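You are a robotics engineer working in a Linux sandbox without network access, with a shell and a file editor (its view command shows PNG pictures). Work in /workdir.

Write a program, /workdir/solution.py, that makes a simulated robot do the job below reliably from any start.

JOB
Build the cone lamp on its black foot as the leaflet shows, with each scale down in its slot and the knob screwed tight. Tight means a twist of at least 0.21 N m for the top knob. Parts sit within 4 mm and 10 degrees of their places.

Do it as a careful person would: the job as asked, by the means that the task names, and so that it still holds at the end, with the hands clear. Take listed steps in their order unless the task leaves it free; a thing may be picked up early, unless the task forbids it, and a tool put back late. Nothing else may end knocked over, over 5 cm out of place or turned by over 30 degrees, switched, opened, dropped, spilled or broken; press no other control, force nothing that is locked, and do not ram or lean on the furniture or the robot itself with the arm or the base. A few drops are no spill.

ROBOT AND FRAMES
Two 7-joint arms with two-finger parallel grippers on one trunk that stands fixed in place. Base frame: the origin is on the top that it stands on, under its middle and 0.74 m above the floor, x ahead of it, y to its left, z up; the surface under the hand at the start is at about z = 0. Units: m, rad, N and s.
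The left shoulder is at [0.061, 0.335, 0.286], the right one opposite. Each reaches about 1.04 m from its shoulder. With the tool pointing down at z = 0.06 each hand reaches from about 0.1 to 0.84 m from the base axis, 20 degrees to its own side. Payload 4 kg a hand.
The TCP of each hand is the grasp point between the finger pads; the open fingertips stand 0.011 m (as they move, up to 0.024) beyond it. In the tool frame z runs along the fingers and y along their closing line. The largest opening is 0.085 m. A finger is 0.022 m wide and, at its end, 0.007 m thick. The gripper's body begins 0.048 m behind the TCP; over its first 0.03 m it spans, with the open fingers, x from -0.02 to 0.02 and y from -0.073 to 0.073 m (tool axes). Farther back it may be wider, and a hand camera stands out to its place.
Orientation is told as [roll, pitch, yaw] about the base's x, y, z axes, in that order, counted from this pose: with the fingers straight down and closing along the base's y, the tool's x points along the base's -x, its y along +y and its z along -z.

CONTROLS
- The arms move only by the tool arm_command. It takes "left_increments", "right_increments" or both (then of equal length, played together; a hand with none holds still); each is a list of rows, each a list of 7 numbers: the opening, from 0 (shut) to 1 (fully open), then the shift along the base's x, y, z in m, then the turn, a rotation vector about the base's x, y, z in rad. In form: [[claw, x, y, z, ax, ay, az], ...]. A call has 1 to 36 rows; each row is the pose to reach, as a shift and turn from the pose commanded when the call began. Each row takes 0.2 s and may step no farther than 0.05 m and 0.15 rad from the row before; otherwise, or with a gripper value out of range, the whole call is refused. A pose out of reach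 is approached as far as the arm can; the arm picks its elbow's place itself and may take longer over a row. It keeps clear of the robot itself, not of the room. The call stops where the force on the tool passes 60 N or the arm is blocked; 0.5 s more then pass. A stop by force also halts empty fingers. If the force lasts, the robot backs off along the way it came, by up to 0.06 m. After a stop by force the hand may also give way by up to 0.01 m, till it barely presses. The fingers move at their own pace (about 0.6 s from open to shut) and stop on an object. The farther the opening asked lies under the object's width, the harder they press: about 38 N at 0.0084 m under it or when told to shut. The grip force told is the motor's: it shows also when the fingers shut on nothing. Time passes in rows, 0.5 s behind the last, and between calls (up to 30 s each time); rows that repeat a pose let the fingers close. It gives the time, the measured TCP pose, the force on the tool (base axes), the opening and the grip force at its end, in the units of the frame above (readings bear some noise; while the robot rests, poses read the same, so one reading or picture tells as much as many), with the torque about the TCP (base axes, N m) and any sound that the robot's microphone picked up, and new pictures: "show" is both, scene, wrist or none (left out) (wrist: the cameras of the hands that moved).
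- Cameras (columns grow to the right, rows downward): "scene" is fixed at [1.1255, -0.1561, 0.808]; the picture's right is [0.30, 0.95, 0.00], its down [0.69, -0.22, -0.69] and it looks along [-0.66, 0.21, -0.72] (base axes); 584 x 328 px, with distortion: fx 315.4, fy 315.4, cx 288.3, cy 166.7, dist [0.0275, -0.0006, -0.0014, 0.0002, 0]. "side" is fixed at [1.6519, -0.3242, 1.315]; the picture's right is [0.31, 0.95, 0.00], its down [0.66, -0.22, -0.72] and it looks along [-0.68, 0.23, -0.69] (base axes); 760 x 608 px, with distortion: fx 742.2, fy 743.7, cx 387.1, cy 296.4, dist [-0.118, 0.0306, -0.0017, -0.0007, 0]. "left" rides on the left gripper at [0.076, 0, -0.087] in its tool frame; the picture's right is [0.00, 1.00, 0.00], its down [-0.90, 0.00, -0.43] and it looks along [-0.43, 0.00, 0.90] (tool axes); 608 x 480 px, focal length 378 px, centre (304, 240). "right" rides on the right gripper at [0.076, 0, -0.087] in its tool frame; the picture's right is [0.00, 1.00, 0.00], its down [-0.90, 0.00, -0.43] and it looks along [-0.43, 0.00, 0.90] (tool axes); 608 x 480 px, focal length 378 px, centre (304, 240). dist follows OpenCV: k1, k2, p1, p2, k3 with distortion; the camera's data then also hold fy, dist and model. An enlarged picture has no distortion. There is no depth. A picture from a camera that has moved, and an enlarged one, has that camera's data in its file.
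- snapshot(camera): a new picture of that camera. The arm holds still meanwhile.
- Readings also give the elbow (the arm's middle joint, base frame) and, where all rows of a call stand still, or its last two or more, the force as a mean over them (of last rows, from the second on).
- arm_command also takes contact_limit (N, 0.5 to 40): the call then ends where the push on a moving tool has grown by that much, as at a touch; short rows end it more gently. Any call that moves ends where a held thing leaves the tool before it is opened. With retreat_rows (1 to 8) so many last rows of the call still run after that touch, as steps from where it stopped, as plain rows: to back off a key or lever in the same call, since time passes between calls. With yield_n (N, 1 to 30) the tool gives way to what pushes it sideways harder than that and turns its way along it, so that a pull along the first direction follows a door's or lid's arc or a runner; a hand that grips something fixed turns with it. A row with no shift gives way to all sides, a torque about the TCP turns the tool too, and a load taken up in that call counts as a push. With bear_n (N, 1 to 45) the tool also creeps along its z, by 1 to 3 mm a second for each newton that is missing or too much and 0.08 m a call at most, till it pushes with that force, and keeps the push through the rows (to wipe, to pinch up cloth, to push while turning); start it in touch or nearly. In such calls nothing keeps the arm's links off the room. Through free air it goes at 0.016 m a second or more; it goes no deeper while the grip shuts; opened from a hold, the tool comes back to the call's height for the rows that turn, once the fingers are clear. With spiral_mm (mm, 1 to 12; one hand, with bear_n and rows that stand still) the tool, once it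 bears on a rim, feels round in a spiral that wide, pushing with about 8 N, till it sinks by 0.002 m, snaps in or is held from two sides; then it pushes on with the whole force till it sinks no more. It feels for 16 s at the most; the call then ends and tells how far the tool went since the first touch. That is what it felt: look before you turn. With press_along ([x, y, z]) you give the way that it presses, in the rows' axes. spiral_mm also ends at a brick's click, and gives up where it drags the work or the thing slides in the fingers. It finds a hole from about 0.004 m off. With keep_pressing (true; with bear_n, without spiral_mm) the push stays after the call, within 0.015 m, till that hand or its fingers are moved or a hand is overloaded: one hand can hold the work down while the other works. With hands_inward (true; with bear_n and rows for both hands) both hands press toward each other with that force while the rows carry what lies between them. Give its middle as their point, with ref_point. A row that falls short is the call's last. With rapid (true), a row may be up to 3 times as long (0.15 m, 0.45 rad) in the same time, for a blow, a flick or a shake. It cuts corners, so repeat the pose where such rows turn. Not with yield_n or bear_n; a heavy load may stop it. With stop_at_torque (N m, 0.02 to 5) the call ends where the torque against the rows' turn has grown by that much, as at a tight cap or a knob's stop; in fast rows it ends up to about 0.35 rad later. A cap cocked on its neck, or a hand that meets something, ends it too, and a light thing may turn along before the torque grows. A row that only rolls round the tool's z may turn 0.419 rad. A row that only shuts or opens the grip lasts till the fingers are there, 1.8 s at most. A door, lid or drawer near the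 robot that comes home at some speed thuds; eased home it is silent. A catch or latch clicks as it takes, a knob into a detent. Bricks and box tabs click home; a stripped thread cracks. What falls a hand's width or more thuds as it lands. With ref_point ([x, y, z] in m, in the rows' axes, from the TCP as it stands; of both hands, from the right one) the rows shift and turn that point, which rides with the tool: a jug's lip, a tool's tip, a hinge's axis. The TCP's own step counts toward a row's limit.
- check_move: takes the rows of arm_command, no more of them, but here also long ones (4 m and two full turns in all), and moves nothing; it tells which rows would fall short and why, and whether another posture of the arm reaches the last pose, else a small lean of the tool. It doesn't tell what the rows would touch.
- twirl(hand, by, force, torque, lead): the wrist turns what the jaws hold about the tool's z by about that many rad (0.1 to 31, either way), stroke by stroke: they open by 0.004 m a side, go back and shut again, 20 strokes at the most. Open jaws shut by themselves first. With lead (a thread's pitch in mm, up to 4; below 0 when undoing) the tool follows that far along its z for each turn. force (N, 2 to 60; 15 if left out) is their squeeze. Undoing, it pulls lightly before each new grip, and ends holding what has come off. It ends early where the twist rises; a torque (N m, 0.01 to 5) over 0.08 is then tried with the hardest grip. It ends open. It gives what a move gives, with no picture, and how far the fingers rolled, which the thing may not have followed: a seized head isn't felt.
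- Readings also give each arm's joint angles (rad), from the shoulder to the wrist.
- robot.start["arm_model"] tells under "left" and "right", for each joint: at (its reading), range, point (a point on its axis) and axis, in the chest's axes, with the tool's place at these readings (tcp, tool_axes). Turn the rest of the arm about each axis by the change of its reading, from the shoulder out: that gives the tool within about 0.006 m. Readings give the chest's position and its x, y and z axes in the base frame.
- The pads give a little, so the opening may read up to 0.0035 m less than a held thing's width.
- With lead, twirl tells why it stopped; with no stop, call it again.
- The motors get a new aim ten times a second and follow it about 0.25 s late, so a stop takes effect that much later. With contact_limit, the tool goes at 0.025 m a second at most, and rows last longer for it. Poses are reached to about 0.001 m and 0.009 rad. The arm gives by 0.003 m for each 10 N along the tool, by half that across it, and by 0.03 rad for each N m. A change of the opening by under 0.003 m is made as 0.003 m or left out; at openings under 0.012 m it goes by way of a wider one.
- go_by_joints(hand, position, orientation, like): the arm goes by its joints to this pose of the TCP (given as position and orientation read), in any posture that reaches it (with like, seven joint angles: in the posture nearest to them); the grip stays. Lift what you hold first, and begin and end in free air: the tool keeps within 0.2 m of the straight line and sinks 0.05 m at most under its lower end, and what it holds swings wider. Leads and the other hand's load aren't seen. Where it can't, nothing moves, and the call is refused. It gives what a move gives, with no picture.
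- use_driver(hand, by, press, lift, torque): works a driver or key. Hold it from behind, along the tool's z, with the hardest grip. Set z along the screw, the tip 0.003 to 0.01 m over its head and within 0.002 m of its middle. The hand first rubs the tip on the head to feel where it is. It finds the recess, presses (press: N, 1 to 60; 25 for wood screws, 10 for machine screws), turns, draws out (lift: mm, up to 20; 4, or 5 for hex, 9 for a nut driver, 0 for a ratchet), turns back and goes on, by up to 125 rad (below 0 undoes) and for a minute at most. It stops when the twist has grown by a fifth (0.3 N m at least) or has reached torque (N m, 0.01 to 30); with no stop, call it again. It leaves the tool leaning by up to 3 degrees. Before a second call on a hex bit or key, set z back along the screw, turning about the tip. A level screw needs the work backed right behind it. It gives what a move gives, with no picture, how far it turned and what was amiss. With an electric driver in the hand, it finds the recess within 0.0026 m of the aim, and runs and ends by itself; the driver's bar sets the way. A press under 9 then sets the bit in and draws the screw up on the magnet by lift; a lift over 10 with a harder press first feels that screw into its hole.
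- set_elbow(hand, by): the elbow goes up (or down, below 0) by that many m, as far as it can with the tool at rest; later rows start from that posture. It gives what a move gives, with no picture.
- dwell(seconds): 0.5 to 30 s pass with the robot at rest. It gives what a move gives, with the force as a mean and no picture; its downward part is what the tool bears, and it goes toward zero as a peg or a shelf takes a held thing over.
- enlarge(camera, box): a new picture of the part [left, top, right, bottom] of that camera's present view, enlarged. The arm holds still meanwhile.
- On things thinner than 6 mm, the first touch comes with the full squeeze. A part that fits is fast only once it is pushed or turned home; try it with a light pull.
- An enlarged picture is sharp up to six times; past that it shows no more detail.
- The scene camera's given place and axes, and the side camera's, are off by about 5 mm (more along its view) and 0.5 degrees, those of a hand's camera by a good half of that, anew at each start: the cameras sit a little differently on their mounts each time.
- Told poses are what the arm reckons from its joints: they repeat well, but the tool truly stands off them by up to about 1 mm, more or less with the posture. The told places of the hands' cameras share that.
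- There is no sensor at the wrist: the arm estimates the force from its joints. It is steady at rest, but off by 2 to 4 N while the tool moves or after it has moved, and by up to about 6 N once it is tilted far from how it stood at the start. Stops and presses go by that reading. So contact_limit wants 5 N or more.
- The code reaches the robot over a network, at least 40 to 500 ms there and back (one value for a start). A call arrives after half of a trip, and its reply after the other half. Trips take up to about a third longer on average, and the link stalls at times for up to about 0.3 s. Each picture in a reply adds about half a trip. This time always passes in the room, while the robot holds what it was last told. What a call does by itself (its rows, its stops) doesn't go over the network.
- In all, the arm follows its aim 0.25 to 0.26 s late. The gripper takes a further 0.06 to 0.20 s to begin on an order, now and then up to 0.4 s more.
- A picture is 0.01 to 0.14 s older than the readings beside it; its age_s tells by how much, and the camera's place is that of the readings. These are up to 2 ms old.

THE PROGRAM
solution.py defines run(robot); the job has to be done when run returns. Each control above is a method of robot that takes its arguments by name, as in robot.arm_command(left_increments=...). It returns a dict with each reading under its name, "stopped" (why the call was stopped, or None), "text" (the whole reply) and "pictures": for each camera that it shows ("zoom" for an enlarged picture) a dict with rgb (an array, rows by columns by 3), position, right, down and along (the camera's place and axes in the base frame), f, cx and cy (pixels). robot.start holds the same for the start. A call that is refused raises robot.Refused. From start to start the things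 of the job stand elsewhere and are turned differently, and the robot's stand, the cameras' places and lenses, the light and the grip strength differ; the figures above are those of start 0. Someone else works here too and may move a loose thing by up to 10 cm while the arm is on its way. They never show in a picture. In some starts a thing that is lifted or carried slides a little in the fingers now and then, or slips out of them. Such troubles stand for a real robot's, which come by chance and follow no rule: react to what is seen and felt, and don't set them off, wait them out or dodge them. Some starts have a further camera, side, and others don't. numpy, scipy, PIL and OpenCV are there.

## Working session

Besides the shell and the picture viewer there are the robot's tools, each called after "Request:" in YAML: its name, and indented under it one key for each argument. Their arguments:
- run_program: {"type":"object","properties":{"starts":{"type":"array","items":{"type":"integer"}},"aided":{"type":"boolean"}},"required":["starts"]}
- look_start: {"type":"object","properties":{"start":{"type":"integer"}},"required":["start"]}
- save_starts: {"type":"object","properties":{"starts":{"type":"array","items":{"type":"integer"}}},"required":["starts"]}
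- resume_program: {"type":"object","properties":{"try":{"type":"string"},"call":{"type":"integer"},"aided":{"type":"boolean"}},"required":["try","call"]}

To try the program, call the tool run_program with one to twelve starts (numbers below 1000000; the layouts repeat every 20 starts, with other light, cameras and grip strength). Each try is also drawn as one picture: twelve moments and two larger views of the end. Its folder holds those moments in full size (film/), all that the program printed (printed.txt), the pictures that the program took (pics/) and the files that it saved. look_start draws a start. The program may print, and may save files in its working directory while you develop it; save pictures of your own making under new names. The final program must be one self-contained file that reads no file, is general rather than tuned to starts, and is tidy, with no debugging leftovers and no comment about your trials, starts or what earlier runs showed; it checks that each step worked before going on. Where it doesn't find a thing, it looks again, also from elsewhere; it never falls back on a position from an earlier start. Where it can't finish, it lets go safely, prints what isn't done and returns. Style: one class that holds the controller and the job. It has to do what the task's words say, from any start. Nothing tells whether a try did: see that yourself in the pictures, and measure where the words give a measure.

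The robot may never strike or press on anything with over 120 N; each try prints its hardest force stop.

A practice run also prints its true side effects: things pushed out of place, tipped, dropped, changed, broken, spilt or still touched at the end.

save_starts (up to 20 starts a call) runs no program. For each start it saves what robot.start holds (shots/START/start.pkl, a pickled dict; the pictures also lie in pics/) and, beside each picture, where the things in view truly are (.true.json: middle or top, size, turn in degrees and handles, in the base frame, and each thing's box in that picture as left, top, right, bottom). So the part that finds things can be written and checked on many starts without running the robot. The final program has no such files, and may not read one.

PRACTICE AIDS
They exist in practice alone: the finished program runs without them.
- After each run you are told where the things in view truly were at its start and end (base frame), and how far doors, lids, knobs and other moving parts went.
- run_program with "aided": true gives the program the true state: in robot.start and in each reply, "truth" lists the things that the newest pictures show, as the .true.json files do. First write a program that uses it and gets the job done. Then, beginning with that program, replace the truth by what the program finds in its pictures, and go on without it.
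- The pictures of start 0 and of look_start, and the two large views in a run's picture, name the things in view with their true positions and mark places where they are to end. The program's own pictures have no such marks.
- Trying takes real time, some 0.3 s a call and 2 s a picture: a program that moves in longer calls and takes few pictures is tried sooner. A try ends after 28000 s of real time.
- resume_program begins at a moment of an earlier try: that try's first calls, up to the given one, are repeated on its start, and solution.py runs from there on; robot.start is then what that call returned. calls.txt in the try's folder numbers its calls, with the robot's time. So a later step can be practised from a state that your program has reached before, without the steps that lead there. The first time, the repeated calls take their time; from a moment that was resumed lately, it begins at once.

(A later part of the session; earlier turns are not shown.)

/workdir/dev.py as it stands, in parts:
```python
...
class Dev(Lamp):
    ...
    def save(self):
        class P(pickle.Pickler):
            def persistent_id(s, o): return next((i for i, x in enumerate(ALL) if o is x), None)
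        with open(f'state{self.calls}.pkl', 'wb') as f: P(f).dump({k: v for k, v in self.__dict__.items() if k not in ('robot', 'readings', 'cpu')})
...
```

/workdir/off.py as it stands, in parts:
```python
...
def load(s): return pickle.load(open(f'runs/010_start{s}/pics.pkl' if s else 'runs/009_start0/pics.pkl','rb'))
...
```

```bash
cd /workdir && sed -n 320,372p runs/019*/log.txt | cut -c1-420; ls runs/019_start0 | grep -v '^v[0-9]' | head -50; ls runs/019_start0 | grep -c '^v.*jpg'
```

```text
    locate held v76 [ 0.4 -0.1 -0.4 -0.1 -0.3  0. ] share 0.69 n 100
    feel #509 True off [-0.2  0.2 -0.4] F [-1.  -0.6 -0.1] M [ 1.2 -3.3 -0.3]
    feel #510 True off [-0.2  0.   1.8] F [-1.5 -0.2  3.8] M [ 1.7 -3.5  0. ]
    feel #511 True off [-0.2  0.   0.1] F [-0.9 -0.8  0.8] M [ 1.8 -3.4  0. ]
    feel #513 True off [ 0.2 -0.2 -0. ] F [-1.2  0.1 -0.1] M [-0.9 -2.4 -2.6]
    locate small ring v77 [ 0.2 -0.5 -0.2 -0.   0.  -0.4] share 0.61 n 193
    refine small scale v77 [-0.2  0.  -0.6  0.1 -0.6  0.4] share 0.78 n 103
insert_scale small ring #516 t=935 cpu=29
   plan small scale at [272.3  52.8 101.7] yaw -45.0 lean 0.0: left cost 0.3 tool lean 0 lift [ 0.  0. 45.] posture [ 0.   0.7 -0.1]
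    locate small scale v78 [ 1.   0.3 -0.3 -0.2 -0.4  0.2] share 0.72 n 104
    feel #522 True off [-0.4 -0.  -0.3] F [-0.5 -0.1 -0.8] M [ 0.4 -1.8 -0.8]
    grip True w 12.0 f 33.3 F [-0.7  0.1 -0.7]
    feel #524 True off [ 0.7 -0.   0.1] F [-0.6 -0.2 -1.9] M [ 0.7 -1.3 -2.2]
    locate small ring v79 [ 0.7  0.9 -0.1  0.  -0.   0. ] share 0.79 n 50
    refine held v79 [ 0.3  0.1 -0.2  0.1  0.7  0.1] share 0.68 n 100
    locate held v79 [ 0.5  0.1 -0.7  0.2  0.3  0.2] share 0.69 n 100
    feel #532 True off [-0.2 -0.2  0.1] F [ 0.2 -0.5 -1.8] M [ 1.3 -0.7  0.8]
    feel #533 True off [-0.2 -0.6  1.9] F [ 0.  -0.3  1.4] M [1.6 0.4 0.5]
    feel #534 True off [-0.1 -0.6  0.1] F [ 0.5 -0.5 -0.6] M [1.3 0.2 0.4]
    feel #536 True off [ 0.1 -0.2  0.3] F [-0.5  0.4 -0.5] M [-1.1 -1.3 -1.4]
    locate small ring v80 [ 0.1 -0.3 -0.1 -0.   0.   0.9] share 0.55 n 190
    refine small scale v80 [-0.   0.1 -0.5  0.  -0.8 -0.5] share 0.80 n 104
screw_knob  #539 t=975 cpu=29
   plan knob at [ 593.9 -126.6   12.8] yaw -44.9 lean 0.3: right cost 0.1 tool lean 0 lift [ 0.  0. 45.] posture [ 0.   0.9 -1.2]
    locate knob v81 [-2.2  2.9  2.8 -1.  -1.5 -1.8] share 0.57 n 40
search knob #546 t=990 cpu=30
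    detect knob v82 [ 593.6 -124.6    7.4] yaw 13.1 lean 0.0 share 0.73 n 32
   plan knob at [ 593.6 -124.6    7.4] yaw 13.1 lean 0.0: right cost 0.1 tool lean 0 lift [ 0.  0. 45.] posture [0.  0.9 1.2]
    locate knob v83 [ 1.9 -1.9  8.7  0.2  0.4  0.1] share 0.72 n 44
   plan knob at [ 595.8 -126.    16.1] yaw 13.2 lean 0.5: right cost 0.1 tool lean 0 lift [ 0.  0. 45.] posture [ 0.   0.9 -1.7]
    locate knob v84 [-1.5  3.6 -0.  -0.4 -0.9 -3.2] share 0.64 n 42
    feel #559 True off [-0.3 -0.  -0.3] F [-0.4  0.   1.1] M [ 0.6 -0.8  0.9]
    grip True w 31.7 f 35.6 F [-0.3 -0.3  1.3]
    feel #561 True off [-0.7  0.3  0.6] F [ 0.7  0.8 -1.4] M [0.  2.  0.7]
    locate small ring v85 [-0.2 -0.5  0.2 -0.  -0.  -0.1] share 0.70 n 117
    refine held v86 [-0.  -0.7  0.4  0.2 -0.1 -0. ] share 0.68 n 51
    locate held v86 [-0.2 -0.7  0.5  0.3 -0.1 -0.1] share 0.71 n 51
      #569 arm_command stopped in row 5 (right hand): touch []
    feel #569 False off [-0.2 -0.4 10.7] F [-0.1 -0.9  1.4] M [1.8 2.3 0.1]
      #570 twirl the grip shut on nothing ['heard: thud', 'fingers rolled: 3.665', 'strokes: 2', 'stopped: the grip shut on nothing']
      #572 twirl the jaws are shut, and hold nothing ['fingers rolled: 0.0', 'strokes: 0', 'stopped: the jaws are shut, and hold nothing']
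      #574 twirl the jaws are shut, and hold nothing ['fingers rolled: 0.0', 'strokes: 0', 'stopped: the jaws are shut, and hold nothing']
      #576 twirl the jaws are shut, and hold nothing ['fingers rolled: 0.0', 'strokes: 0', 'stopped: the jaws are shut, and hold nothing']
      #578 twirl the jaws are shut, and hold nothing ['fingers rolled: 0.0', 'strokes: 0', 'stopped: the jaws are shut, and hold nothing']
      #580 twirl the jaws are shut, and hold nothing ['fingers rolled: 0.0', 'strokes: 0', 'stopped: the jaws are shut, and hold nothing']
end #584 t=1082 cpu=31
calls.txt
film
film.png
log.txt
pics
printed.txt
solution.py
state107.pkl
state127.pkl
state150.pkl
state172.pkl
state195.pkl
state220.pkl
state244.pkl
state264.pkl
state286.pkl
state309.pkl
state332.pkl
state357.pkl
state381.pkl
state404.pkl
state428.pkl
state451.pkl
state473.pkl
state494.pkl
state516.pkl
state539.pkl
state55.pkl
state80.pkl
76
```

```bash
cd /workdir && cat grid.py; ls runs/019_start0/pics | tail -14; cd runs/019_start0; python - <<'E'
from PIL import Image
ims=[Image.open(f'v{n}.jpg').convert('RGB') for n in (81,83,84,85,86)]
import pickle
ims.append(Image.fromarray(pickle.load(open('v87.pkl','rb'))['rgb']))
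W=Image.new('RGB',(1500,800))
for i,im in enumerate(ims):
    im.thumbnail((500,400)); W.paste(im,(i%3*500,i//3*400))
W.save('/workdir/v/a.png')
E
```

```text
import sys,numpy as np
from PIL import Image,ImageDraw
d=sys.argv[1];cols=int(sys.argv[2]);names=sys.argv[3:]
W,H=608,480
import os
sc=float(os.environ.get('SC',1));W=int(W*sc);H=int(H*sc)
out=Image.new('RGB',(W*cols,H*((len(names)+cols-1)//cols)))
for i,n in enumerate(names):
    im=Image.open(f'{d}/{n}' if n.endswith(('.png','.jpg')) else f'{d}/{n}.png').convert('RGB')
    k=min(W/im.width,H/im.height)
    if abs(k-1)>0.01: im=im.resize((int(im.width*k),int(im.height*k)),Image.LANCZOS)
    ImageDraw.Draw(im).text((3,3),n,fill=(0,255,0))
    out.paste(im,(W*(i%cols),H*(i//cols)))
out.save('v/a.png')
624_zoom.json
624_zoom.png
630_zoom.json
630_zoom.png
632_zoom.json
632_zoom.png
634_zoom.json
634_zoom.png
636_zoom.json
636_zoom.png
638_zoom.json
638_zoom.png
640_zoom.json
640_zoom.png
```

View /workdir/v/a.png

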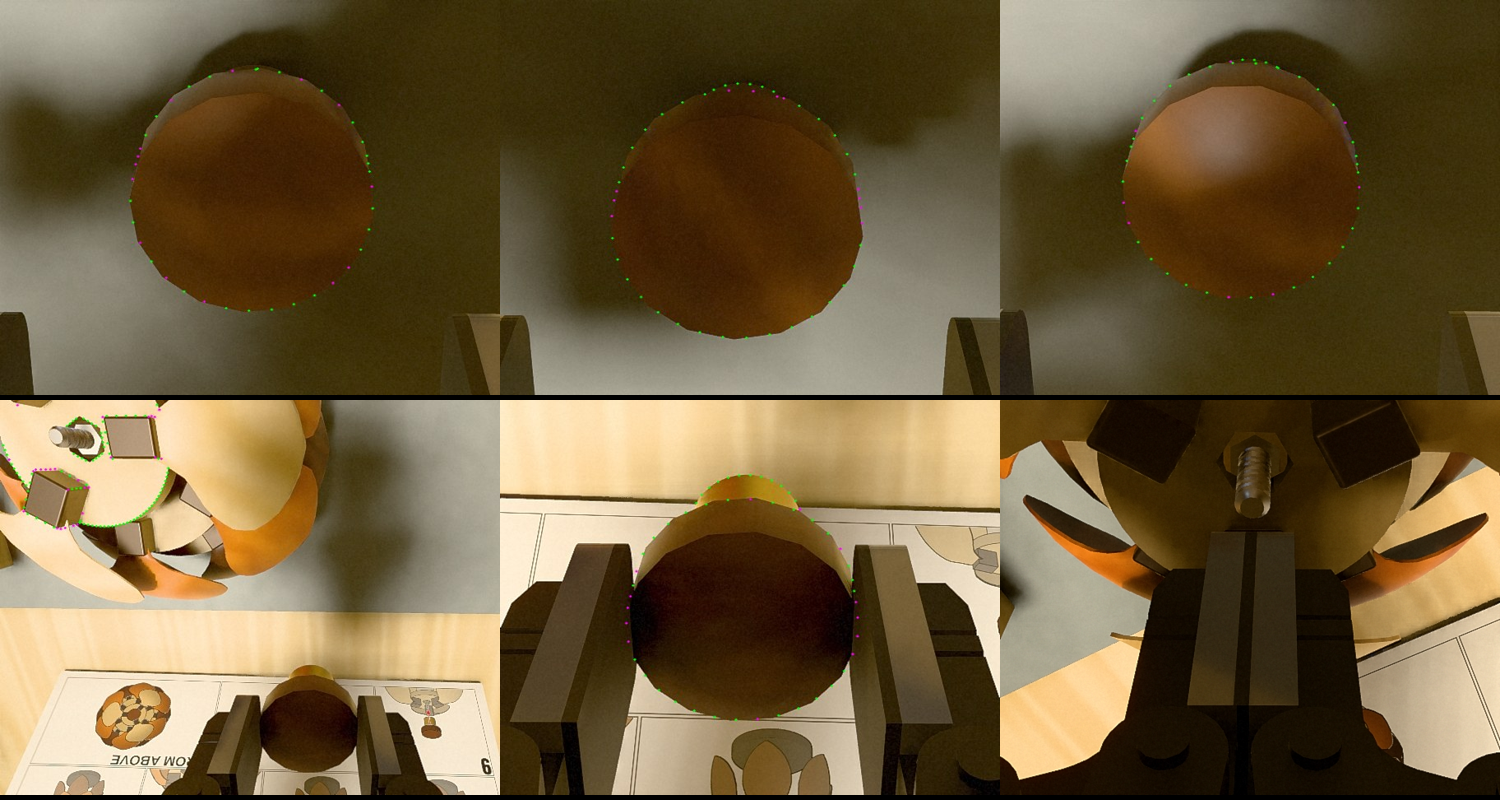

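```bash
cd /workdir && cat src/b_models.py src/d_arm.py
```

```text
# ---------------------------------------------------------------- the hand

CAMERA = pose(0.076, 0, -0.087) @ pose(ry=-25.46 * DEG) @ pose(rz=90 * DEG)


def fingertip(opening):
    """How far the fingertips stand beyond the TCP at an opening."""
    return np.interp(opening, [0, 0.03, 0.056, 0.07, 0.085], [0.0245, 0.0238, 0.0205, 0.017, 0.011])


def finger_faces(opening):
    half, tip = opening / MM / 2, fingertip(opening) / MM
    boxes = [((-11, 11), (half, half + 7), (tip - 38, tip)), ((-13, 13), (half + 2, half + 14), (tip - 45, tip - 12)),
             ((-19, 19), (half + 4, half + 28), (-60, tip - 38))]
    return np.concatenate([block(x, side * np.array(y), z).faces for x, y, z in boxes for side in (1, -1)])


def hand_balls(opening):
    """The hand as balls in the tool frame: centre, radius and the room that each should keep."""
    half, tip = opening / MM / 2, fingertip(opening) / MM
    body = 28 + 0.8 * half
    groups = [((-7.4, 0, 7.4), [half + 3.5], [tip - 3.6], 3.6, 1.5),
              ((-7.4, 0, 7.4), [half + 3.5], tip - np.array([10, 17, 25, 33]), 3.7, 3),
              ((-6, 6), [half + 8], tip - np.array([19, 30, 40]), 7, 4),
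              ((-7, 7), [half + 16], (-29, -44), 13, 6),
              ((-10, 10), (body / 5, body * 3 / 5, body), (-58, -72), 11, 7),
              ((75, 95), [12], (-90, -108), 15, 10),
              ((-42,), [14], (-95, -118), 17, 10),
              ((-18, 18), [18], [-98], 21, 10),
              ((0,), [0], (-130, -170, -210, -250), 46, 15),
              ((0,), [0], [-310], 62, 20)]
    return MM * np.unique([(x, side * y, z, radius, room) for xs, ys, zs, radius, room in groups
                           for x, y, z, side in itertools.product(xs, ys, zs, (1, -1))], axis=0)


# ---------------------------------------------------------------- the kit, in mm
# A rest is a way in which a part lies on a level surface: its pose there, and the point, the
# width and the hue of a spot on it that stands out from above. Redness is log(red / green).

DARK, WHITE, BROWN = (-0.33, -0.33, -0.33), (0, 0, 1), (1.5, -1.7, -0.3)


def round_grips(width, floor, tilts, ends=(pose(),)):
    """Ways to hold a round part by a wall whose free height begins at floor."""
    tools, costs = [], []
    for (tilt, cost), yaw, end in itertools.product(tilts.items(), np.arange(24) * 15 * DEG, ends):
        corner = np.clip(tilt / 45, -1, 1) * 7 * MM
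        low = 4 * MM + (7 * MM - abs(corner)) * abs(np.sin(tilt * DEG))
        tools.append(end @ pose(z=floor * MM + low) @ tool(yaw, tilt * DEG)
                     @ pose(-corner, 0, 4 * MM - fingertip(width * MM)))
        costs.append(cost)
    return Record(tools=np.array(tools), costs=np.array(costs), width=width * MM)


def head_grips():
    """Ways to hold a scale by its head, clear of the leaf's neck and with the leaf in view."""
    slants = np.arange(-20, 21, 5)
    tips = pose(-(7.2 + slants / 8) * MM, 0, (1.8 + np.abs(slants) / 8) * MM, ry=slants * DEG)
    return Record(tools=tips @ tool(np.pi) @ pose(z=-fingertip(12 * MM)), costs=np.abs(slants) / 8, width=12 * MM)


def ring(name, radius, slot_radius, slot_angles, hub, grips):
    slots = pose(rz=np.array(slot_angles) * DEG) @ pose(x=slot_radius * MM, z=10 * MM)
    mouths = [outline(carry(slot, oblong((-3.2, 3.2), (-5.2, 5.2), 0) * MM) / MM, 1) for slot in slots]
    body = [plain(lathe([(0, 0), (radius, 0), (radius, 10), (0, 10)])), outline(polygon(6.2, hub, 6), 1),
            outline(polygon(radius, 10, 120), 0)]
    if hub > 10:
        body += [plain(lathe([(15, 10), (15, hub), (0, hub)])), outline(polygon(15, hub, 48), -1)]
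    return join(*body, *mouths, name=name, slots=slots, height=hub * MM, fold=len(slots), grips=grips,
                redness=(0.08, 0.42), rests=[(pose(), (0, 0, hub), 12, DARK)])


def scale(name, camber, stations):
    tab = skin([oblong((0, 0), (0, 0), -9.5), oblong((-1.8, 1.8), (-3.8, 3.8), -9.5),
                oblong((-3, 3), (-5, 5), -8.3), oblong((-3, 3), (-5, 5), 0)])
    return join(HEAD, plain(tab), leaf(stations, camber), name=name, fold=1, grips=head_grips())


def rack(kind, rows):
    slots = np.array([pose(rz=row * np.pi) @ pose(0.016, y) for row in range(rows) for y in (-0.1, 0, 0.1)])
    board = join(plain(block((-25, 25), (-135, 135), (-10, 0))), plain(block((-6, 6), (-125, 125), (-92, -10))),
                 outline(oblong((-25, 25), (-135, 135), 0), 0), name="rack", slots=slots, kind=kind)
    return join(board, *(moved(slot, kind) for slot in slots), board=board, slots=slots, fold=rows,
                name=f"rack of {kind.name}s", rests=[(pose(), (17.5, 0, 14), 13, DARK)])


HEAD = skin([oblong((1, 1), (0, 0), 0), oblong((-6, 9), (-6, 6), 0), oblong((-6, 9), (-6, 6), 13.3),
             oblong((-5.3, 8.3), (-5.3, 5.3), 14), oblong((1, 1), (0, 0), 14)])
FOOT = join(lathe([(55.9, 10), (55.9, 24.5), (53, 28), (45, 30), (0, 30)]),
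            lathe([(6, 30), (6, 197), (4.55, 200), (0, 200)], 6),
            lathe([(2.85, 200), (2.85, 217), (2.05, 218), (0, 218)], 12), name="foot")
FOOT_RIM = join(outline(polygon(55.9, 24.5, 64), 1), name="foot", fold=0,
                rests=[(pose(z=-10 * MM), (0, 0, 24.5), 112, DARK)])
POST_TIP = join(outline(polygon(6, 197, 6), -1), outline(polygon(4.55, 200, 6), -1), outline(polygon(2.05, 218, 16), -1))
SLEEVE = join(lathe([(0, 0), (17, 0), (17, 85), (0, 85)], 48), outline(polygon(7.5, 85), 1),
              outline(polygon(7.5, 0)[::-1], 1), name="sleeve", height=85 * MM, fold=0, redness=(-0.2, 0.24),
              grips=round_grips(34, 60, {-60: 0, -52: 0.3, -70: 0.3, 50: 1, 60: 1, -25: 1, 0: 1},
                                (pose(), pose(z=85 * MM, rx=np.pi))),
              rests=[(pose(), (0, 0, 85), 15, DARK), (pose(z=17 * MM, ry=90 * DEG), (0, 0, 42), 40, WHITE)])
KNOB = join(lathe([(0, 0), (9, 0), (9, 20), (15.5, 20), (15.5, 28), (13.5, 30), (0, 30)]),
            outline(polygon(3, 0, 16)[::-1], 1), name="knob", height=30 * MM, fold=0, redness=(0.3, 1.2),
            grips=round_grips(31, 18, {0: 0, -20: 1, 20: 1, -40: 1.5, 40: 1.5, -55: 2}),
            turning_grips=round_grips(31, 19, {0: 0}),
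            grips_from_below=round_grips(18, -14, {0: 0, -20: 0.5, 20: 0.5}, [pose(rx=np.pi)]),
            rests=[(pose(), (0, 0, 28), 31, BROWN), (pose(z=30 * MM, rx=np.pi), (0, 0, 20), 31, BROWN)])
RINGS = [ring("large ring", 56, 46, range(0, 360, 60), 40, round_grips(30, 15, {-35: 0, -45: 0.5, 35: 1, 0: 0.5})),
         ring("medium ring", 46, 36, range(30, 360, 60), 35, round_grips(30, 14, {0: 0.2, -25: 0, -40: 0.5, 25: 1})),
         ring("small ring", 29, 20, range(0, 360, 120), 10,
              round_grips(58, 1.8, {0: 0, -20: 0.7, 20: 1, -35: 1, -50: 1.5, -62: 2, 40: 2}))]
SCALES = [
    scale("large scale", 0.0071, [
        (5.5, 10.4, 5.8), (11.1, 10.2, 9.1), (16.0, 7.8, 16.2), (20.0, 3.1, 23.0), (24.4, -3.7, 28.9),
        (28.2, -11.5, 31.6), (31.2, -20.1, 33.6), (33.4, -29.0, 33.6), (35.4, -38.5, 33.1),
        (37.2, -48.0, 29.3), (38.8, -57.5, 24.4), (40.3, -67.6, 13.4), (41.5, -77.7, 1.4)]),
    scale("medium scale", 0.0084, [
        (5.5, 10.4, 5.7), (10.5, 10.2, 8.3), (15.1, 8.1, 11.7), (19.6, 4.9, 17.2), (25.1, 0.1, 24.6),
        (30.3, -5.8, 28.4), (34.9, -12.6, 31.1), (38.6, -20.0, 32.1), (42.1, -28.0, 32.1),
        (45.1, -36.3, 29.0), (47.5, -44.6, 24.1), (49.5, -53.6, 14.2), (51.0, -62.7, 1.1)]),
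    scale("small scale", 0.0081, [
        (5.5, 10.4, 5.6), (9.6, 10.5, 7.8), (13.6, 9.4, 10.2), (17.6, 7.5, 15.1), (22.8, 4.4, 23.8),
        (27.9, 0.6, 28.4), (32.8, -4.0, 31.7), (37.3, -9.0, 32.7), (41.6, -14.7, 32.8),
        (45.5, -20.6, 30.1), (49.1, -26.8, 26.2), (52.3, -33.6, 17.2), (55.0, -40.6, 2.4)])]
RACKS = [rack(kind, rows) for kind, rows in zip(SCALES, (2, 2, 1))]
LEAFLET = join(plain(skin([[(x, y, z) for x in (-240, 340)] for y, z in ((-185, 0), (-268, 255))])), name="leaflet")
SHADE = join(plain(lathe([(56, 47), (88, 47), (88, 120), (75, 160), (29, 213)])), name="finished shade")
MAT_TOP, RACK_TOP, FOOT_TOP, HEX_TOP, POST_TOP = 10 * MM, 101.7 * MM, 30.3 * MM, 200 * MM, 218 * MM
TAB = 9.5 * MM


# ---------------------------------------------------------------- the arm, with its elbow up

UPPER_ARM, FOREARM, WRIST = 0.421, 0.3143, 0.3095


def forearm_axes(wrist):
    """The forearm's frame for a wrist given from the shoulder as (azimuth, distance, height)."""
    azimuth, out, up = np.moveaxis(wrist, -1, 0)
    span = np.hypot(out, up)
    bend = np.arccos(np.clip((span ** 2 + FOREARM ** 2 - UPPER_ARM ** 2) / (2 * span * FOREARM), -1, 1))
    return pose(rz=azimuth) @ pose(ry=np.pi / 2 - np.arctan2(up, out) + bend) @ pose(rz=np.pi)


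def posture(shoulder, T):
    """For tool poses: the wrist's azimuth, distance and height, and its three joints' angles."""
    x, y, z = np.moveaxis(T[..., :3, 3] - WRIST * T[..., :3, 2] - shoulder, -1, 0)
    wrist = np.stack([np.arctan2(y, x), np.hypot(x, y), z], -1)
    R = np.swapaxes(forearm_axes(wrist), -1, -2)[..., :3, :3] @ T[..., :3, :3]
    joints = [np.arctan2(-R[..., 1, 2], -R[..., 0, 2]), lean(R), np.arctan2(-R[..., 2, 1], R[..., 2, 0])]
    return np.concatenate([wrist, np.stack(joints, -1)], -1)


def tool_pose(shoulder, six):
    azimuth, out, up, swing, bend, roll = np.moveaxis(six, -1, 0)
    return (pose(*shoulder) @ pose(out * np.cos(azimuth), out * np.sin(azimuth), up) @ forearm_axes(six[..., :3])
            @ pose(rz=swing) @ pose(ry=-bend) @ pose(rz=roll) @ pose(z=WRIST))


def strain(shoulder, T):
    """A cost that grows as poses near the arm's limits, and is infinite beyond them."""
    azimuth, out, up, swing, bend, roll = np.moveaxis(posture(shoulder, T), -1, 0)
    span, across = np.hypot(out, up), -np.sign(shoulder[1]) * azimuth
    spare = np.array([(0.722 - span) / 0.03, (span - 0.255) / 0.03, (out - 0.13) / 0.05, (1.97 - bend) / 0.3,
                      (bend - 0.2) / 0.3, (2.0 - np.abs(swing)) / 1.0, (3.13 - np.abs(roll)) / 0.7,
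                      (1.25 - across) / 0.4, (across + 0.8) / 0.3])
    return np.where((spare < 0).any(0), np.inf, (np.maximum(1 - spare, 0) ** 2).sum(0))


def between(A, B, part):
    """The pose, or the poses, that part of the straight way from A to B."""
    shift, spin = (np.multiply.outer(v, part) for v in (B[:3, 3] - A[:3, 3], twist(inv(A) @ B)[3:]))
    return pose(*shift) @ A @ pose(0, 0, 0, *spin)


def line(A, B, step=0.04, turn=0.12):
    """Poses along the straight way from A to B, without A."""
    change = twist(inv(A) @ B)
    count = int(max(norm(change[:3]) / step, norm(change[3:]) / turn)) + 1
    return between(A, B, np.arange(1, count + 1) / count)


def sweep(shoulder, A, B):
    """Poses from A to B along which the wrist's joints turn evenly and the TCP doesn't sag."""
    parts = np.linspace(0, 1, 200)[:, None]
    six = (1 - parts) * posture(shoulder, A) + parts * posture(shoulder, B)
    for _ in range(3):
        six[:, 2] += np.maximum((1 - parts[:, 0]) * A[2, 3] + parts[:, 0] * B[2, 3] - tool_pose(shoulder, six)[:, 2, 3], 0)
    poses = tool_pose(shoulder, six)
    steps = twist(inv(poses[:-1]) @ poses[1:])
    rows = np.cumsum(np.maximum(length(steps[:, :3]) / 0.04, length(steps[:, 3:]) / 0.12))
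    return poses[np.searchsorted(rows, np.linspace(0, rows[-1], int(rows[-1]) + 2)[1:] - 1e-9) + 1]
```

```bash
cd /workdir && cat src/a_geom.py src/c_vision.py
```

```text
"""Builds the cone lamp: sleeve, three rings with their scales, and the knob.

Poses are 4 x 4 matrices in the base frame. Things are found by fitting the edges of their
models to the hand cameras' pictures, on the table as well as in the fingers.
"""
import itertools
from types import SimpleNamespace as Record

import cv2
import numpy as np
from numpy.linalg import inv, norm
from scipy.optimize import least_squares, linear_sum_assignment
from scipy.spatial import cKDTree
from scipy.spatial.transform import Rotation

MM, DEG = 1e-3, np.pi / 180
HANDS = ("left", "right")
NO_FACES = np.zeros((0, 3, 3))


# ---------------------------------------------------------------- poses

def length(v):
    return np.sqrt(np.einsum("...i,...i", v, v))


def unit(v):
    return v / np.maximum(length(v), 1e-12)[..., None]


def wrap(angle):
    return (angle + np.pi) % (2 * np.pi) - np.pi


def pose(x=0.0, y=0.0, z=0.0, rx=0.0, ry=0.0, rz=0.0):
    """A shift and a rotation vector as a matrix; arrays give a stack of matrices."""
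    six = np.stack(np.broadcast_arrays(x, y, z, rx, ry, rz), -1).astype(float)
    flat = six.reshape(-1, 6)
    poses = np.tile(np.eye(4), (len(flat), 1, 1))
    poses[:, :3, :3] = Rotation.from_rotvec(flat[:, 3:]).as_matrix()
    poses[:, :3, 3] = flat[:, :3]
    return poses.reshape(six.shape[:-1] + (4, 4))


def twist(T):
    """The shift and the rotation vector of a pose."""
    return np.concatenate([T[..., :3, 3], Rotation.from_matrix(T[..., :3, :3]).as_rotvec()], -1)


def carry(T, points):
    return np.asarray(points) @ np.swapaxes(T[..., :3, :3], -1, -2) + T[..., None, :3, 3]


def heading(T):
    return np.arctan2(T[..., 1, 0], T[..., 0, 0])


def lean(T):
    return np.arccos(np.clip(T[..., 2, 2], -1, 1))


def spread(**ranges):
    """All poses on a grid; each coordinate is given as (reach either way, step)."""
    axes = [np.arange(-round(reach / step), round(reach / step) + 1) * step for reach, step in ranges.values()]
    return pose(**{name: grid.ravel() for name, grid in zip(ranges, np.meshgrid(*axes))})


def tool(yaw=0.0, tilt=0.0):
    """Fingers down, the camera behind them as seen along yaw; a tilt points them along yaw."""
    return pose(rz=yaw) @ pose(ry=np.pi - tilt)


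# ---------------------------------------------------------------- shapes

def skin(grid, tone=0):
    """Edge samples, triangles and surface points of a sheet given as a grid of vertices in mm.

    An edge sample holds its point, its tangent, the normals of the faces beside it (zero where
    the edge is sharp, and so seen from all sides) and the tone: 1 if darker on its left, -1 if
    lighter, 0 if that depends on the light.
    """
    grid = np.asarray(grid, float) * MM
    a, b, c, d = grid[:-1, :-1], grid[:-1, 1:], grid[1:, 1:], grid[1:, :-1]
    normals = unit(np.cross(c - a, d - b))
    edges = []
    for G, N in ((grid, normals), (grid.swapaxes(0, 1), normals.swapaxes(0, 1))):
        closed = len(G) > 2 and np.allclose(G[0], G[-1])
        N = np.pad(N, ((1, 1), (0, 0), (0, 0)), "wrap" if closed else "constant")
        for i, j in np.ndindex(len(G) - closed, G.shape[1] - 1):
            step, sides = G[i, j + 1] - G[i, j], np.r_[N[i, j], N[i + 1, j]]
            bend = sides[:3] @ sides[3:]
            count = int(norm(step) / (3 * MM) + 0.9) * (bend < 0.9999)
            edges += [np.r_[G[i, j] + step * (k + 0.5) / count, unit(step), sides * (bend > 0.6), tone]
                      for k in range(count)]
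    faces = np.concatenate([np.stack(corners, 2).reshape(-1, 3, 3) for corners in ((a, b, c), (a, c, d))])
    faces = faces[norm(np.cross(faces[:, 1] - faces[:, 0], faces[:, 2] - faces[:, 0]), axis=1) > 1e-10]
    down, across = (np.linspace(0, G.shape[0] - 1, int(norm(np.diff(G, axis=0), axis=2).max() / (2.5 * MM) + 1)
                                * (G.shape[0] - 1) + 1) for G in (grid, grid.swapaxes(0, 1)))
    cloud = cv2.remap(grid.astype(np.float32), *np.meshgrid(across.astype(np.float32), down.astype(np.float32)),
                      cv2.INTER_LINEAR, borderMode=cv2.BORDER_REPLICATE).reshape(-1, 3)
    return Record(edges=np.array(edges).reshape(-1, 13), faces=faces, cloud=cloud)


def outline(corners, tone):
    """A flat mark such as the mouth of a hole, counter-clockwise as seen from outside."""
    corners = np.asarray(corners, float) * MM
    edges = []
    for a, b in zip(corners[:-1], corners[1:]):
        count = int(norm(b - a) / (2 * MM) + 0.9)
        edges += [np.r_[a + (b - a) * (k + 1) / (count + 1), unit(b - a), np.zeros(6), tone] for k in range(count)]
    return Record(edges=np.array(edges), faces=NO_FACES, cloud=np.zeros((0, 3)))


def polygon(radius, z, sides=32):
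    """Corners round the z axis; the radius is that of the flats, one of which faces x."""
    angles = (np.arange(sides + 1) + 0.5) * 2 * np.pi / sides
    corner = radius / np.cos(np.pi / sides) if sides < 12 else radius * (1 + 3.3 / sides ** 2)
    return np.c_[corner * np.cos(angles), corner * np.sin(angles), np.full(sides + 1, z)]


def lathe(profile, sides=32):
    return skin([polygon(radius, z, sides) for radius, z in profile])


def oblong(x, y, z):
    return np.array([[x[i], y[j], z] for i, j in ((0, 0), (1, 0), (1, 1), (0, 1), (0, 0))], float)


def block(x, y, z):
    mid_x, mid_y = [np.mean(x)] * 2, [np.mean(y)] * 2
    return skin([oblong(mid_x, mid_y, z[0]), oblong(x, y, z[0]), oblong(x, y, z[1]), oblong(mid_x, mid_y, z[1])])


def plain(shape):
    """A shape that is in the way but whose edges are not looked for."""
    return Record(edges=shape.edges[:0], faces=shape.faces, cloud=shape.cloud)


def moved(T, shape):
    turned = (shape.edges[:, 3:12].reshape(-1, 3) @ T[:3, :3].T).reshape(-1, 9)
    return Record(edges=np.c_[carry(T, shape.edges[:, :3]), turned, shape.edges[:, 12]],
                  faces=carry(T, shape.faces), cloud=carry(T, shape.cloud))


def evenly(rows, count):
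    return rows[np.linspace(0, len(rows) - 1, min(len(rows), count)).astype(int)]


def thinned(points, cell):
    return points[np.unique(np.round(points / cell), axis=0, return_index=True)[1]]


def join(*pieces, **facts):
    edges, faces, cloud = (np.concatenate([getattr(piece, name) for piece in pieces])
                           for name in ("edges", "faces", "cloud"))
    return Record(edges=edges, faces=faces, cloud=thinned(cloud.astype(float), 2.5 * MM), **facts)


def leaf(stations, camber):
    """A cupped leaf from its middle line; each station is (outward, up, half width)."""
    x, z, half = np.array(stations, float).T
    along = unit(np.gradient(np.c_[x, z], axis=0))
    y = half[:, None] * np.linspace(-1, 1, 7)
    drop = camber * y ** 2
    return skin(np.stack([x[:, None] + along[:, 1:] * drop, y, z[:, None] - along[:, :1] * drop], -1))


# ---------------------------------------------------------------- pictures

def project(view, points):
    seen = (points - view.T[:3, 3]) @ view.T[:3, :3]
    return seen[..., :2] / np.maximum(seen[..., 2:], 1e-3) * view.f + view.centre


def onto(view, pixels, height):
    """Where the rays of pixels meet a level plane."""
    rays = np.c_[(pixels - view.centre) / view.f, np.ones(len(pixels))] @ view.T[:3, :3].T
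    return view.T[:3, 3] + rays * (height - view.T[2, 3]) / rays[:, 2:]


def inside(view, pixels):
    return ((pixels > 3) & (pixels < np.array(view.rgb.shape[1::-1]) - 4)).all(-1)


def covered(view, points, faces):
    """Which points lie behind one of the triangles."""
    eye = view.T[:3, 3]
    if not len(points):
        return np.zeros(0, bool)
    pixels, corners = project(view, points), project(view, faces)
    corners = faces[((corners.max(1) > pixels.min(0)) & (corners.min(1) < pixels.max(0))).all(1)] - eye
    planes = np.cross(corners[:, [1, 2, 0]], corners[:, [2, 0, 1]])
    volume = (planes[:, 0] * corners[:, 0]).sum(1)
    planes = (planes / np.where(np.abs(volume) < 1e-14, np.inf, volume)[:, None, None]).astype(np.float32)
    rays = (points - eye - 1.5 * MM * unit(points - eye)).astype(np.float32)
    a, b, c = (rays @ planes[:, k].T for k in range(3))
    return ((a > 0) & (b > 0) & (c > 0) & (a + b + c > 1)).any(1)


def visible(view, shape, T, others=()):
    """The edge samples of a shape that show in a view."""
    edges = shape.edges
    sight = carry(inv(T), view.T[None, :3, 3]) - edges[:, :3]
    edges = edges[(edges[:, 6:9] * sight).sum(1) * (edges[:, 9:12] * sight).sum(1) <= 0]
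    edges = evenly(edges[inside(view, project(view, carry(T, edges[:, :3])))], 400)
    faces = np.concatenate([carry(T, shape.faces), view.fingers, *others])
    return edges[~covered(view, carry(T, edges[:, :3]), faces)]


def traced(view, edges, T):
    """The pixels of edge samples and their normals in the picture."""
    local = (inv(view.T) @ T).astype(np.float32)
    seen = carry(local, edges[:, :3].astype(np.float32))
    tangent = edges[:, 3:6].astype(np.float32) @ np.swapaxes(local[..., :3, :3], -1, -2)
    flat = seen[..., :2] / np.maximum(seen[..., 2:], 1e-3)
    along = unit(tangent[..., :2] - flat * tangent[..., 2:])
    return flat * np.float32(view.f) + view.centre.astype(np.float32), along[..., ::-1] * np.float32([-1, 1])


def contrast(change, tone):
    return length(change) * (tone * (change[..., 0] + change[..., 1]) >= 0)


def resolution(view, T):
    """Pixels to the metre at a pose."""
    return view.f / max((T[:3, 3] - view.T[:3, 3]) @ view.T[:3, 2], 0.02)


def support(view, edges, poses, slack):
    """For many poses, how well the picture has edges within some pixels of the samples."""
    shrink = 2 ** max(0, round(np.log2(max(slack, 1e-3)) * 2) / 2)
    if shrink not in view.slopes:
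        small = cv2.resize(view.root, None, fx=1 / shrink, fy=1 / shrink, interpolation=cv2.INTER_AREA)
        small = cv2.GaussianBlur(small, (0, 0), 0.6)
        view.slopes[shrink] = [cv2.Sobel(small, cv2.CV_32F, k, 1 - k) / 4 for k in (1, 0)]
    scores = []
    for chunk in np.array_split(poses, len(poses) // 2000 + 1):
        pixels, normal = traced(view, edges, chunk)
        spots = ((pixels + 0.5) / shrink - 0.5).astype(np.float32)
        gx, gy = (cv2.remap(slope, spots, None, cv2.INTER_LINEAR) for slope in view.slopes[shrink])
        nx, ny = normal[..., :1].astype(np.float32), normal[..., 1:].astype(np.float32)
        gain = contrast(gx * nx + gy * ny, edges[:, 12]) - length(gx * ny - gy * nx)
        scores.append((gain / (np.abs(gain) + 1.0)).mean(1))
    return np.concatenate(scores)


def probe(view, edges, T, reach):
    """Looks across each edge sample for the picture's edge: its pixel, normal and strength."""
    pixels, normal = traced(view, edges, T)
    steps = np.arange(-int(reach) - 4, int(reach) + 5)
    lines = pixels[:, None] + steps[:, None] * normal[:, None]
    aside = normal[:, None, ::-1] * [1, -1]
    before, at, after = (cv2.remap(view.root, (lines + k * aside).astype(np.float32), None, cv2.INTER_LINEAR,
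                                   borderMode=cv2.BORDER_REPLICATE) for k in (-1.5, 0, 1.5))
    profile = (before + at + after) / 3
    strength = contrast(profile[:, 2:] - profile[:, :-2], edges[:, 12:])
    askew = length(after - before)[:, 2:-2]
    peaks = (strength[:, 1:-1] >= strength[:, 2:]) & (strength[:, 1:-1] >= strength[:, :-2])
    clean = np.maximum(strength[:, 1:-1] - 0.8 * askew, 0) * peaks
    likely = np.sqrt(clean) * np.exp(-0.5 * (steps[2:-2] / (0.6 * reach + 0.5)) ** 2)
    best, rows = likely.argmax(1), np.arange(len(edges))
    a, b, c = (strength[rows, best + k] for k in range(3))
    offset = steps[best + 2] + np.clip(0.5 * (a - c) / np.minimum(a - 2 * b + c, -1e-6), -0.5, 0.5)
    return pixels + offset[:, None] * normal, normal, clean[rows, best]


def misfit(view, edges, T, found):
    return ((project(view, carry(T, edges[:, :3])) - found[0]) * found[1]).sum(-1)


def coloured(shape, T, views, others):
    """Whether the side of a shape that shows is about as red as it should be."""
    redness = []
    for view in views:
        points = carry(T, evenly(shape.cloud, 150))
        points = points[inside(view, project(view, points))]
        points = points[~covered(view, points, np.concatenate([carry(T, shape.faces), view.fingers, *others]))]
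        columns, rows = np.round(project(view, points)).astype(int).T
        redness += list(2 * np.log(view.root[rows, columns, 0] / view.root[rows, columns, 1]))
    return bool(redness) and shape.redness[0] < np.percentile(redness, 65) < shape.redness[1]


def refine(shape, T, views, give, slack, others=()):
    """Fits a pose to the edges in the views.

    give tells how far each of the pose's own six coordinates may plausibly change. The result
    holds the pose, the share of the expected edges that are there, and the fit's information.
    """
    steps = pose(*(1e-5 * np.vstack([np.zeros(6), np.eye(6)])).T)
    prior, change, start = np.diag(np.asarray(give, float) ** -2), np.zeros(6), T
    for k, part in enumerate((1, 0.7, 0.45, 0.25, 0, 0)):
        if k % 2 == 0:
            shown = [(view, edges) for view in views for edges in [visible(view, shape, T, others)] if len(edges) > 7]
        if not shown:
            return Record(T=start, share=0.0, count=0, information=prior)
        reaches = [max(2, part * slack * resolution(view, T)) for view, _ in shown]
        found = [probe(view, edges, T, reach) for (view, edges), reach in zip(shown, reaches)]
        width = np.concatenate([np.full(len(f[2]), reach / 4) for f, reach in zip(found, reaches)])
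        strength = np.concatenate([f[2] for f in found])
        for _ in range(4):
            trial = start @ pose(*change) @ steps
            errors = np.hstack([misfit(view, edges, trial, f) for (view, edges), f in zip(shown, found)])
            slope = (errors[1:] - errors[0]) / 1e-5
            weight = strength ** 2 / (strength ** 2 + 0.5) / (width ** 2 + errors[0] ** 2) / 4
            information = (slope * weight) @ slope.T
            change -= np.linalg.solve(information + prior, (slope * weight) @ errors[0] + prior @ change)
        T = start @ pose(*change)
    hits = np.exp(-0.5 * errors[0] ** 2) * np.clip(strength / 0.5 - 0.4, 0, 1)
    share = hits.mean() * (not hasattr(shape, "redness") or coloured(shape, T, views, others))
    return Record(T=T, share=share, count=len(hits), information=information)


def spots(view, width, height, hue, count):
    """The places, at a height, of the most marked spots of a hue and about that width."""
    sigma = width * view.f / max(view.T[2, 3] - height, 0.05) / 2.8
    shrink = max(1.0, sigma / 4)
    shade = np.log(view.root) @ np.float32(hue)
    shade = cv2.resize(shade, None, fx=1 / shrink, fy=1 / shrink, interpolation=cv2.INTER_AREA)
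    inner, outer = (cv2.GaussianBlur(shade, (0, 0), k * sigma / shrink) for k in (0.8, 1.3))
    mark = inner - outer
    rows, columns = np.nonzero((mark == cv2.dilate(mark, np.ones((7, 7)))) & (mark > 0.005))
    pixels = (np.c_[columns, rows][np.argsort(-mark[rows, columns])] + 0.5) * shrink - 0.5
    places = onto(view, pixels, height)
    return places[~covered(view, places, view.fingers)][:count]


def best_poses(shape, T, guesses, view, slack, count, others=(), edges=None):
    """The few guesses, unlike each other, that the picture supports best."""
    edges = visible(view, shape, T, others) if edges is None else edges
    if len(edges) < 8 or not len(guesses):
        return [T]
    for samples, keep in ((31, 1500), (150, 100)):
        if len(guesses) > keep or keep == 100:
            scores = support(view, evenly(edges, samples), guesses, slack * resolution(view, T))
            guesses = guesses[np.argsort(-scores)[:keep]]
    chosen = []
    while len(guesses) and len(chosen) < count:
        chosen.append(guesses[0])
        gaps = cKDTree(carry(guesses[0], edges[:, :3])).query(carry(guesses, evenly(edges, 20)[:, :3]))[0]
        guesses = guesses[gaps.mean(1) > slack + MM]
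    return chosen


def merit(fit):
    return fit.share * fit.count / (fit.count + 25)


def locate(shape, T, views, guesses, give, slack, others=()):
    """The best fit among guesses round a pose."""
    starts = best_poses(shape, T, guesses, views[-1], slack, 3, others)
    return max((refine(shape, start, views, give, 2 * slack, others) for start in starts), key=merit)


def detect(shape, views, level, give, others=()):
    """Searches whole pictures for a shape that rests at a level, and gives the best fit."""
    fits = []
    for rest, mark, width, hue in shape.rests:
        mark = carry(rest, np.array([mark]) * MM)[0]
        lying, upright = pose(*-mark) @ rest, abs(rest[2, 2]) > 0.99
        step = min(7.5 * DEG, 3.5 * MM / norm(carry(lying, shape.edges[:, :3])[:, :2], axis=1).mean())
        turns = np.arange(0, 2 * np.pi / (shape.fold or 2), step) if shape.fold or not upright else np.zeros(1)
        stray = (1.5 + width / 7) * MM
        shifts = spread(x=(stray, 2.5 * MM) if upright else (0.03, 5 * MM), y=(stray, 2.5 * MM))
        above = Record(T=pose(z=0.45, rx=np.pi), f=300, centre=300, rgb=np.zeros((600, 600)), fingers=NO_FACES)
        edges = visible(above, shape, lying)
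        for view in views:
            places = spots(view, width * MM, level + mark[2], hue, 40 if upright else 12)
            guesses = pose(*places.T)[:, None, None] @ pose(rz=turns)[:, None] @ shifts @ lying
            middle = pose(*onto(view, view.centre[None], level + mark[2])[0])
            for T in best_poses(shape, middle, guesses.reshape(-1, 4, 4), view, 2.5 * MM, 3, edges=edges):
                fits.append(refine(shape, T, [view], give, 5 * MM, others))
    fits = [refine(shape, fit.T, views, give, 4 * MM, others) for fit in sorted(fits, key=merit)[-5:]]
    return max(fits, key=merit)
```

```bash
cd /workdir && cat vo.py; cd runs/019_start0; python - <<'E'
from PIL import Image
import pickle, numpy as np
ims=[]
for n in (84,86):
    r=pickle.load(open(f'v{n}.pkl','rb'))['rgb']; print(r.shape)
    ims.append(Image.fromarray((255*(r/255.)**0.55).astype(np.uint8)))
W=Image.new('RGB',(1500,640))
for i,im in enumerate(ims):
    k=min(750/im.width,640/im.height); im=im.resize((int(im.width*k),int(im.height*k)),Image.LANCZOS); W.paste(im,(i*750,0))
W.save('/workdir/v/a.png')
E
```

```text
"""offline access to the views that dev.py saved"""
import os
os.environ["OPENBLAS_NUM_THREADS"]="1"
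import pickle,glob,sys
from PIL import Image
exec(compile(''.join(open(f).read() for f in sorted(glob.glob('/workdir/src/[a-e]_*.py'))),'src','exec'))
np.set_printoptions(precision=2,suppress=True,linewidth=200);cv2.setNumThreads(1)
SHAPES={s.name:s for s in(FOOT,SLEEVE,KNOB,*RINGS,*SCALES,LEAFLET,RACKS[0].board)}
def V(run,n):
    d=pickle.load(open(glob.glob(f'/workdir/runs/{run}*')[0]+f'/v{n}.pkl','rb'));v=Record(**d);v.slopes={}
    v.root=cv2.GaussianBlur(np.sqrt(v.rgb.astype(np.float32)+8),(0,0),0.8);return v
def six(T): return np.r_[twist(T)[:3]*1000,twist(T)[3:]/DEG]
def where(T): return f"{(T[:3,3]*1000).round(1)} yaw {heading(T)/DEG:.1f} lean {lean(T)/DEG:.1f}"
def draw(v,shape,T,im=None,gain=1.4,others=(),r=14):
    if im is None: im=(255*(v.rgb/255.)**(1/gain)).astype(np.uint8)
    E=visible(v,shape,T,others)
    if len(E)<1: return im
    f=probe(v,E,T,2);e=misfit(v,E,T,f);ok=(np.abs(e)<1.2)&(f[2]>.3)
    for u,o in zip(project(v,carry(T,E[:,:3])),ok): cv2.circle(im,(int(u[0]*16),int(u[1]*16)),r,(0,255,0) if o else (255,0,255),-1,cv2.LINE_AA,4)
    return im
def sheet(ims,cols=3,w=608,h=480,names=None):
    out=np.zeros((h*((len(ims)+cols-1)//cols),w*cols,3),np.uint8)
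    for i,im in enumerate(ims):
        k=min(w/im.shape[1],h/im.shape[0]);im=cv2.resize(im,None,fx=k,fy=k,interpolation=cv2.INTER_AREA)[:h,:w].copy()
        if names: cv2.putText(im,str(names[i]),(3,14),0,.45,(0,255,255),1,cv2.LINE_AA)
        out[h*(i//cols):h*(i//cols)+im.shape[0],w*(i%cols):w*(i%cols)+im.shape[1]]=im
    Image.fromarray(out).save('/workdir/v/a.png')
def fitparams(make,p0,views,Ts,free,reach=(2,1,.6,.4),others=()):
    """make(p)->shape with the same number of edges; Ts one per view or a single one; free: indices of pose coords"""
    p=np.array(p0,float);n=len(p);one=not isinstance(Ts,list);Ts=[Ts] if one else Ts
    for r in reach:
        S=make(p);dE=[]
        for i in range(n):
            q=p.copy();q[i]+=1e-4;dE.append((make(q).edges-S.edges)/1e-4)
        dE=np.array(dE);obs=[]
        S.edges=np.c_[S.edges,np.arange(len(S.edges))]
        for k,v in enumerate(views):
            T=Ts[0 if one else k];E=visible(v,S,T,others)
            if len(E)<8: continue
            idx=E[:,13].astype(int);E=E[:,:13];f=probe(v,E,T,max(2,r*MM*resolution(v,T)));obs.append((v,0 if one else k,idx,f))
        def P(x,k):
            s=np.zeros(6);s[free]=x[n+k*len(free):n+(k+1)*len(free)]*1e-3;return Ts[k]@pose(*s)
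        def res(x):
            E=S.edges[:,:13]+np.tensordot(x[:n],dE,1)
            return np.concatenate([misfit(v,E[idx],P(x,k),f)*f[2]/np.sqrt(f[2]**2+.5) for v,k,idx,f in obs]+[x[:n]*.05])
        x=least_squares(res,np.zeros(n+len(free)*len(Ts)),loss='cauchy',f_scale=.7).x;p+=x[:n];Ts=[P(x,k) for k in range(len(Ts))]
    return p,(Ts[0] if one else Ts)
(480, 608, 3)
(480, 608, 3)
```

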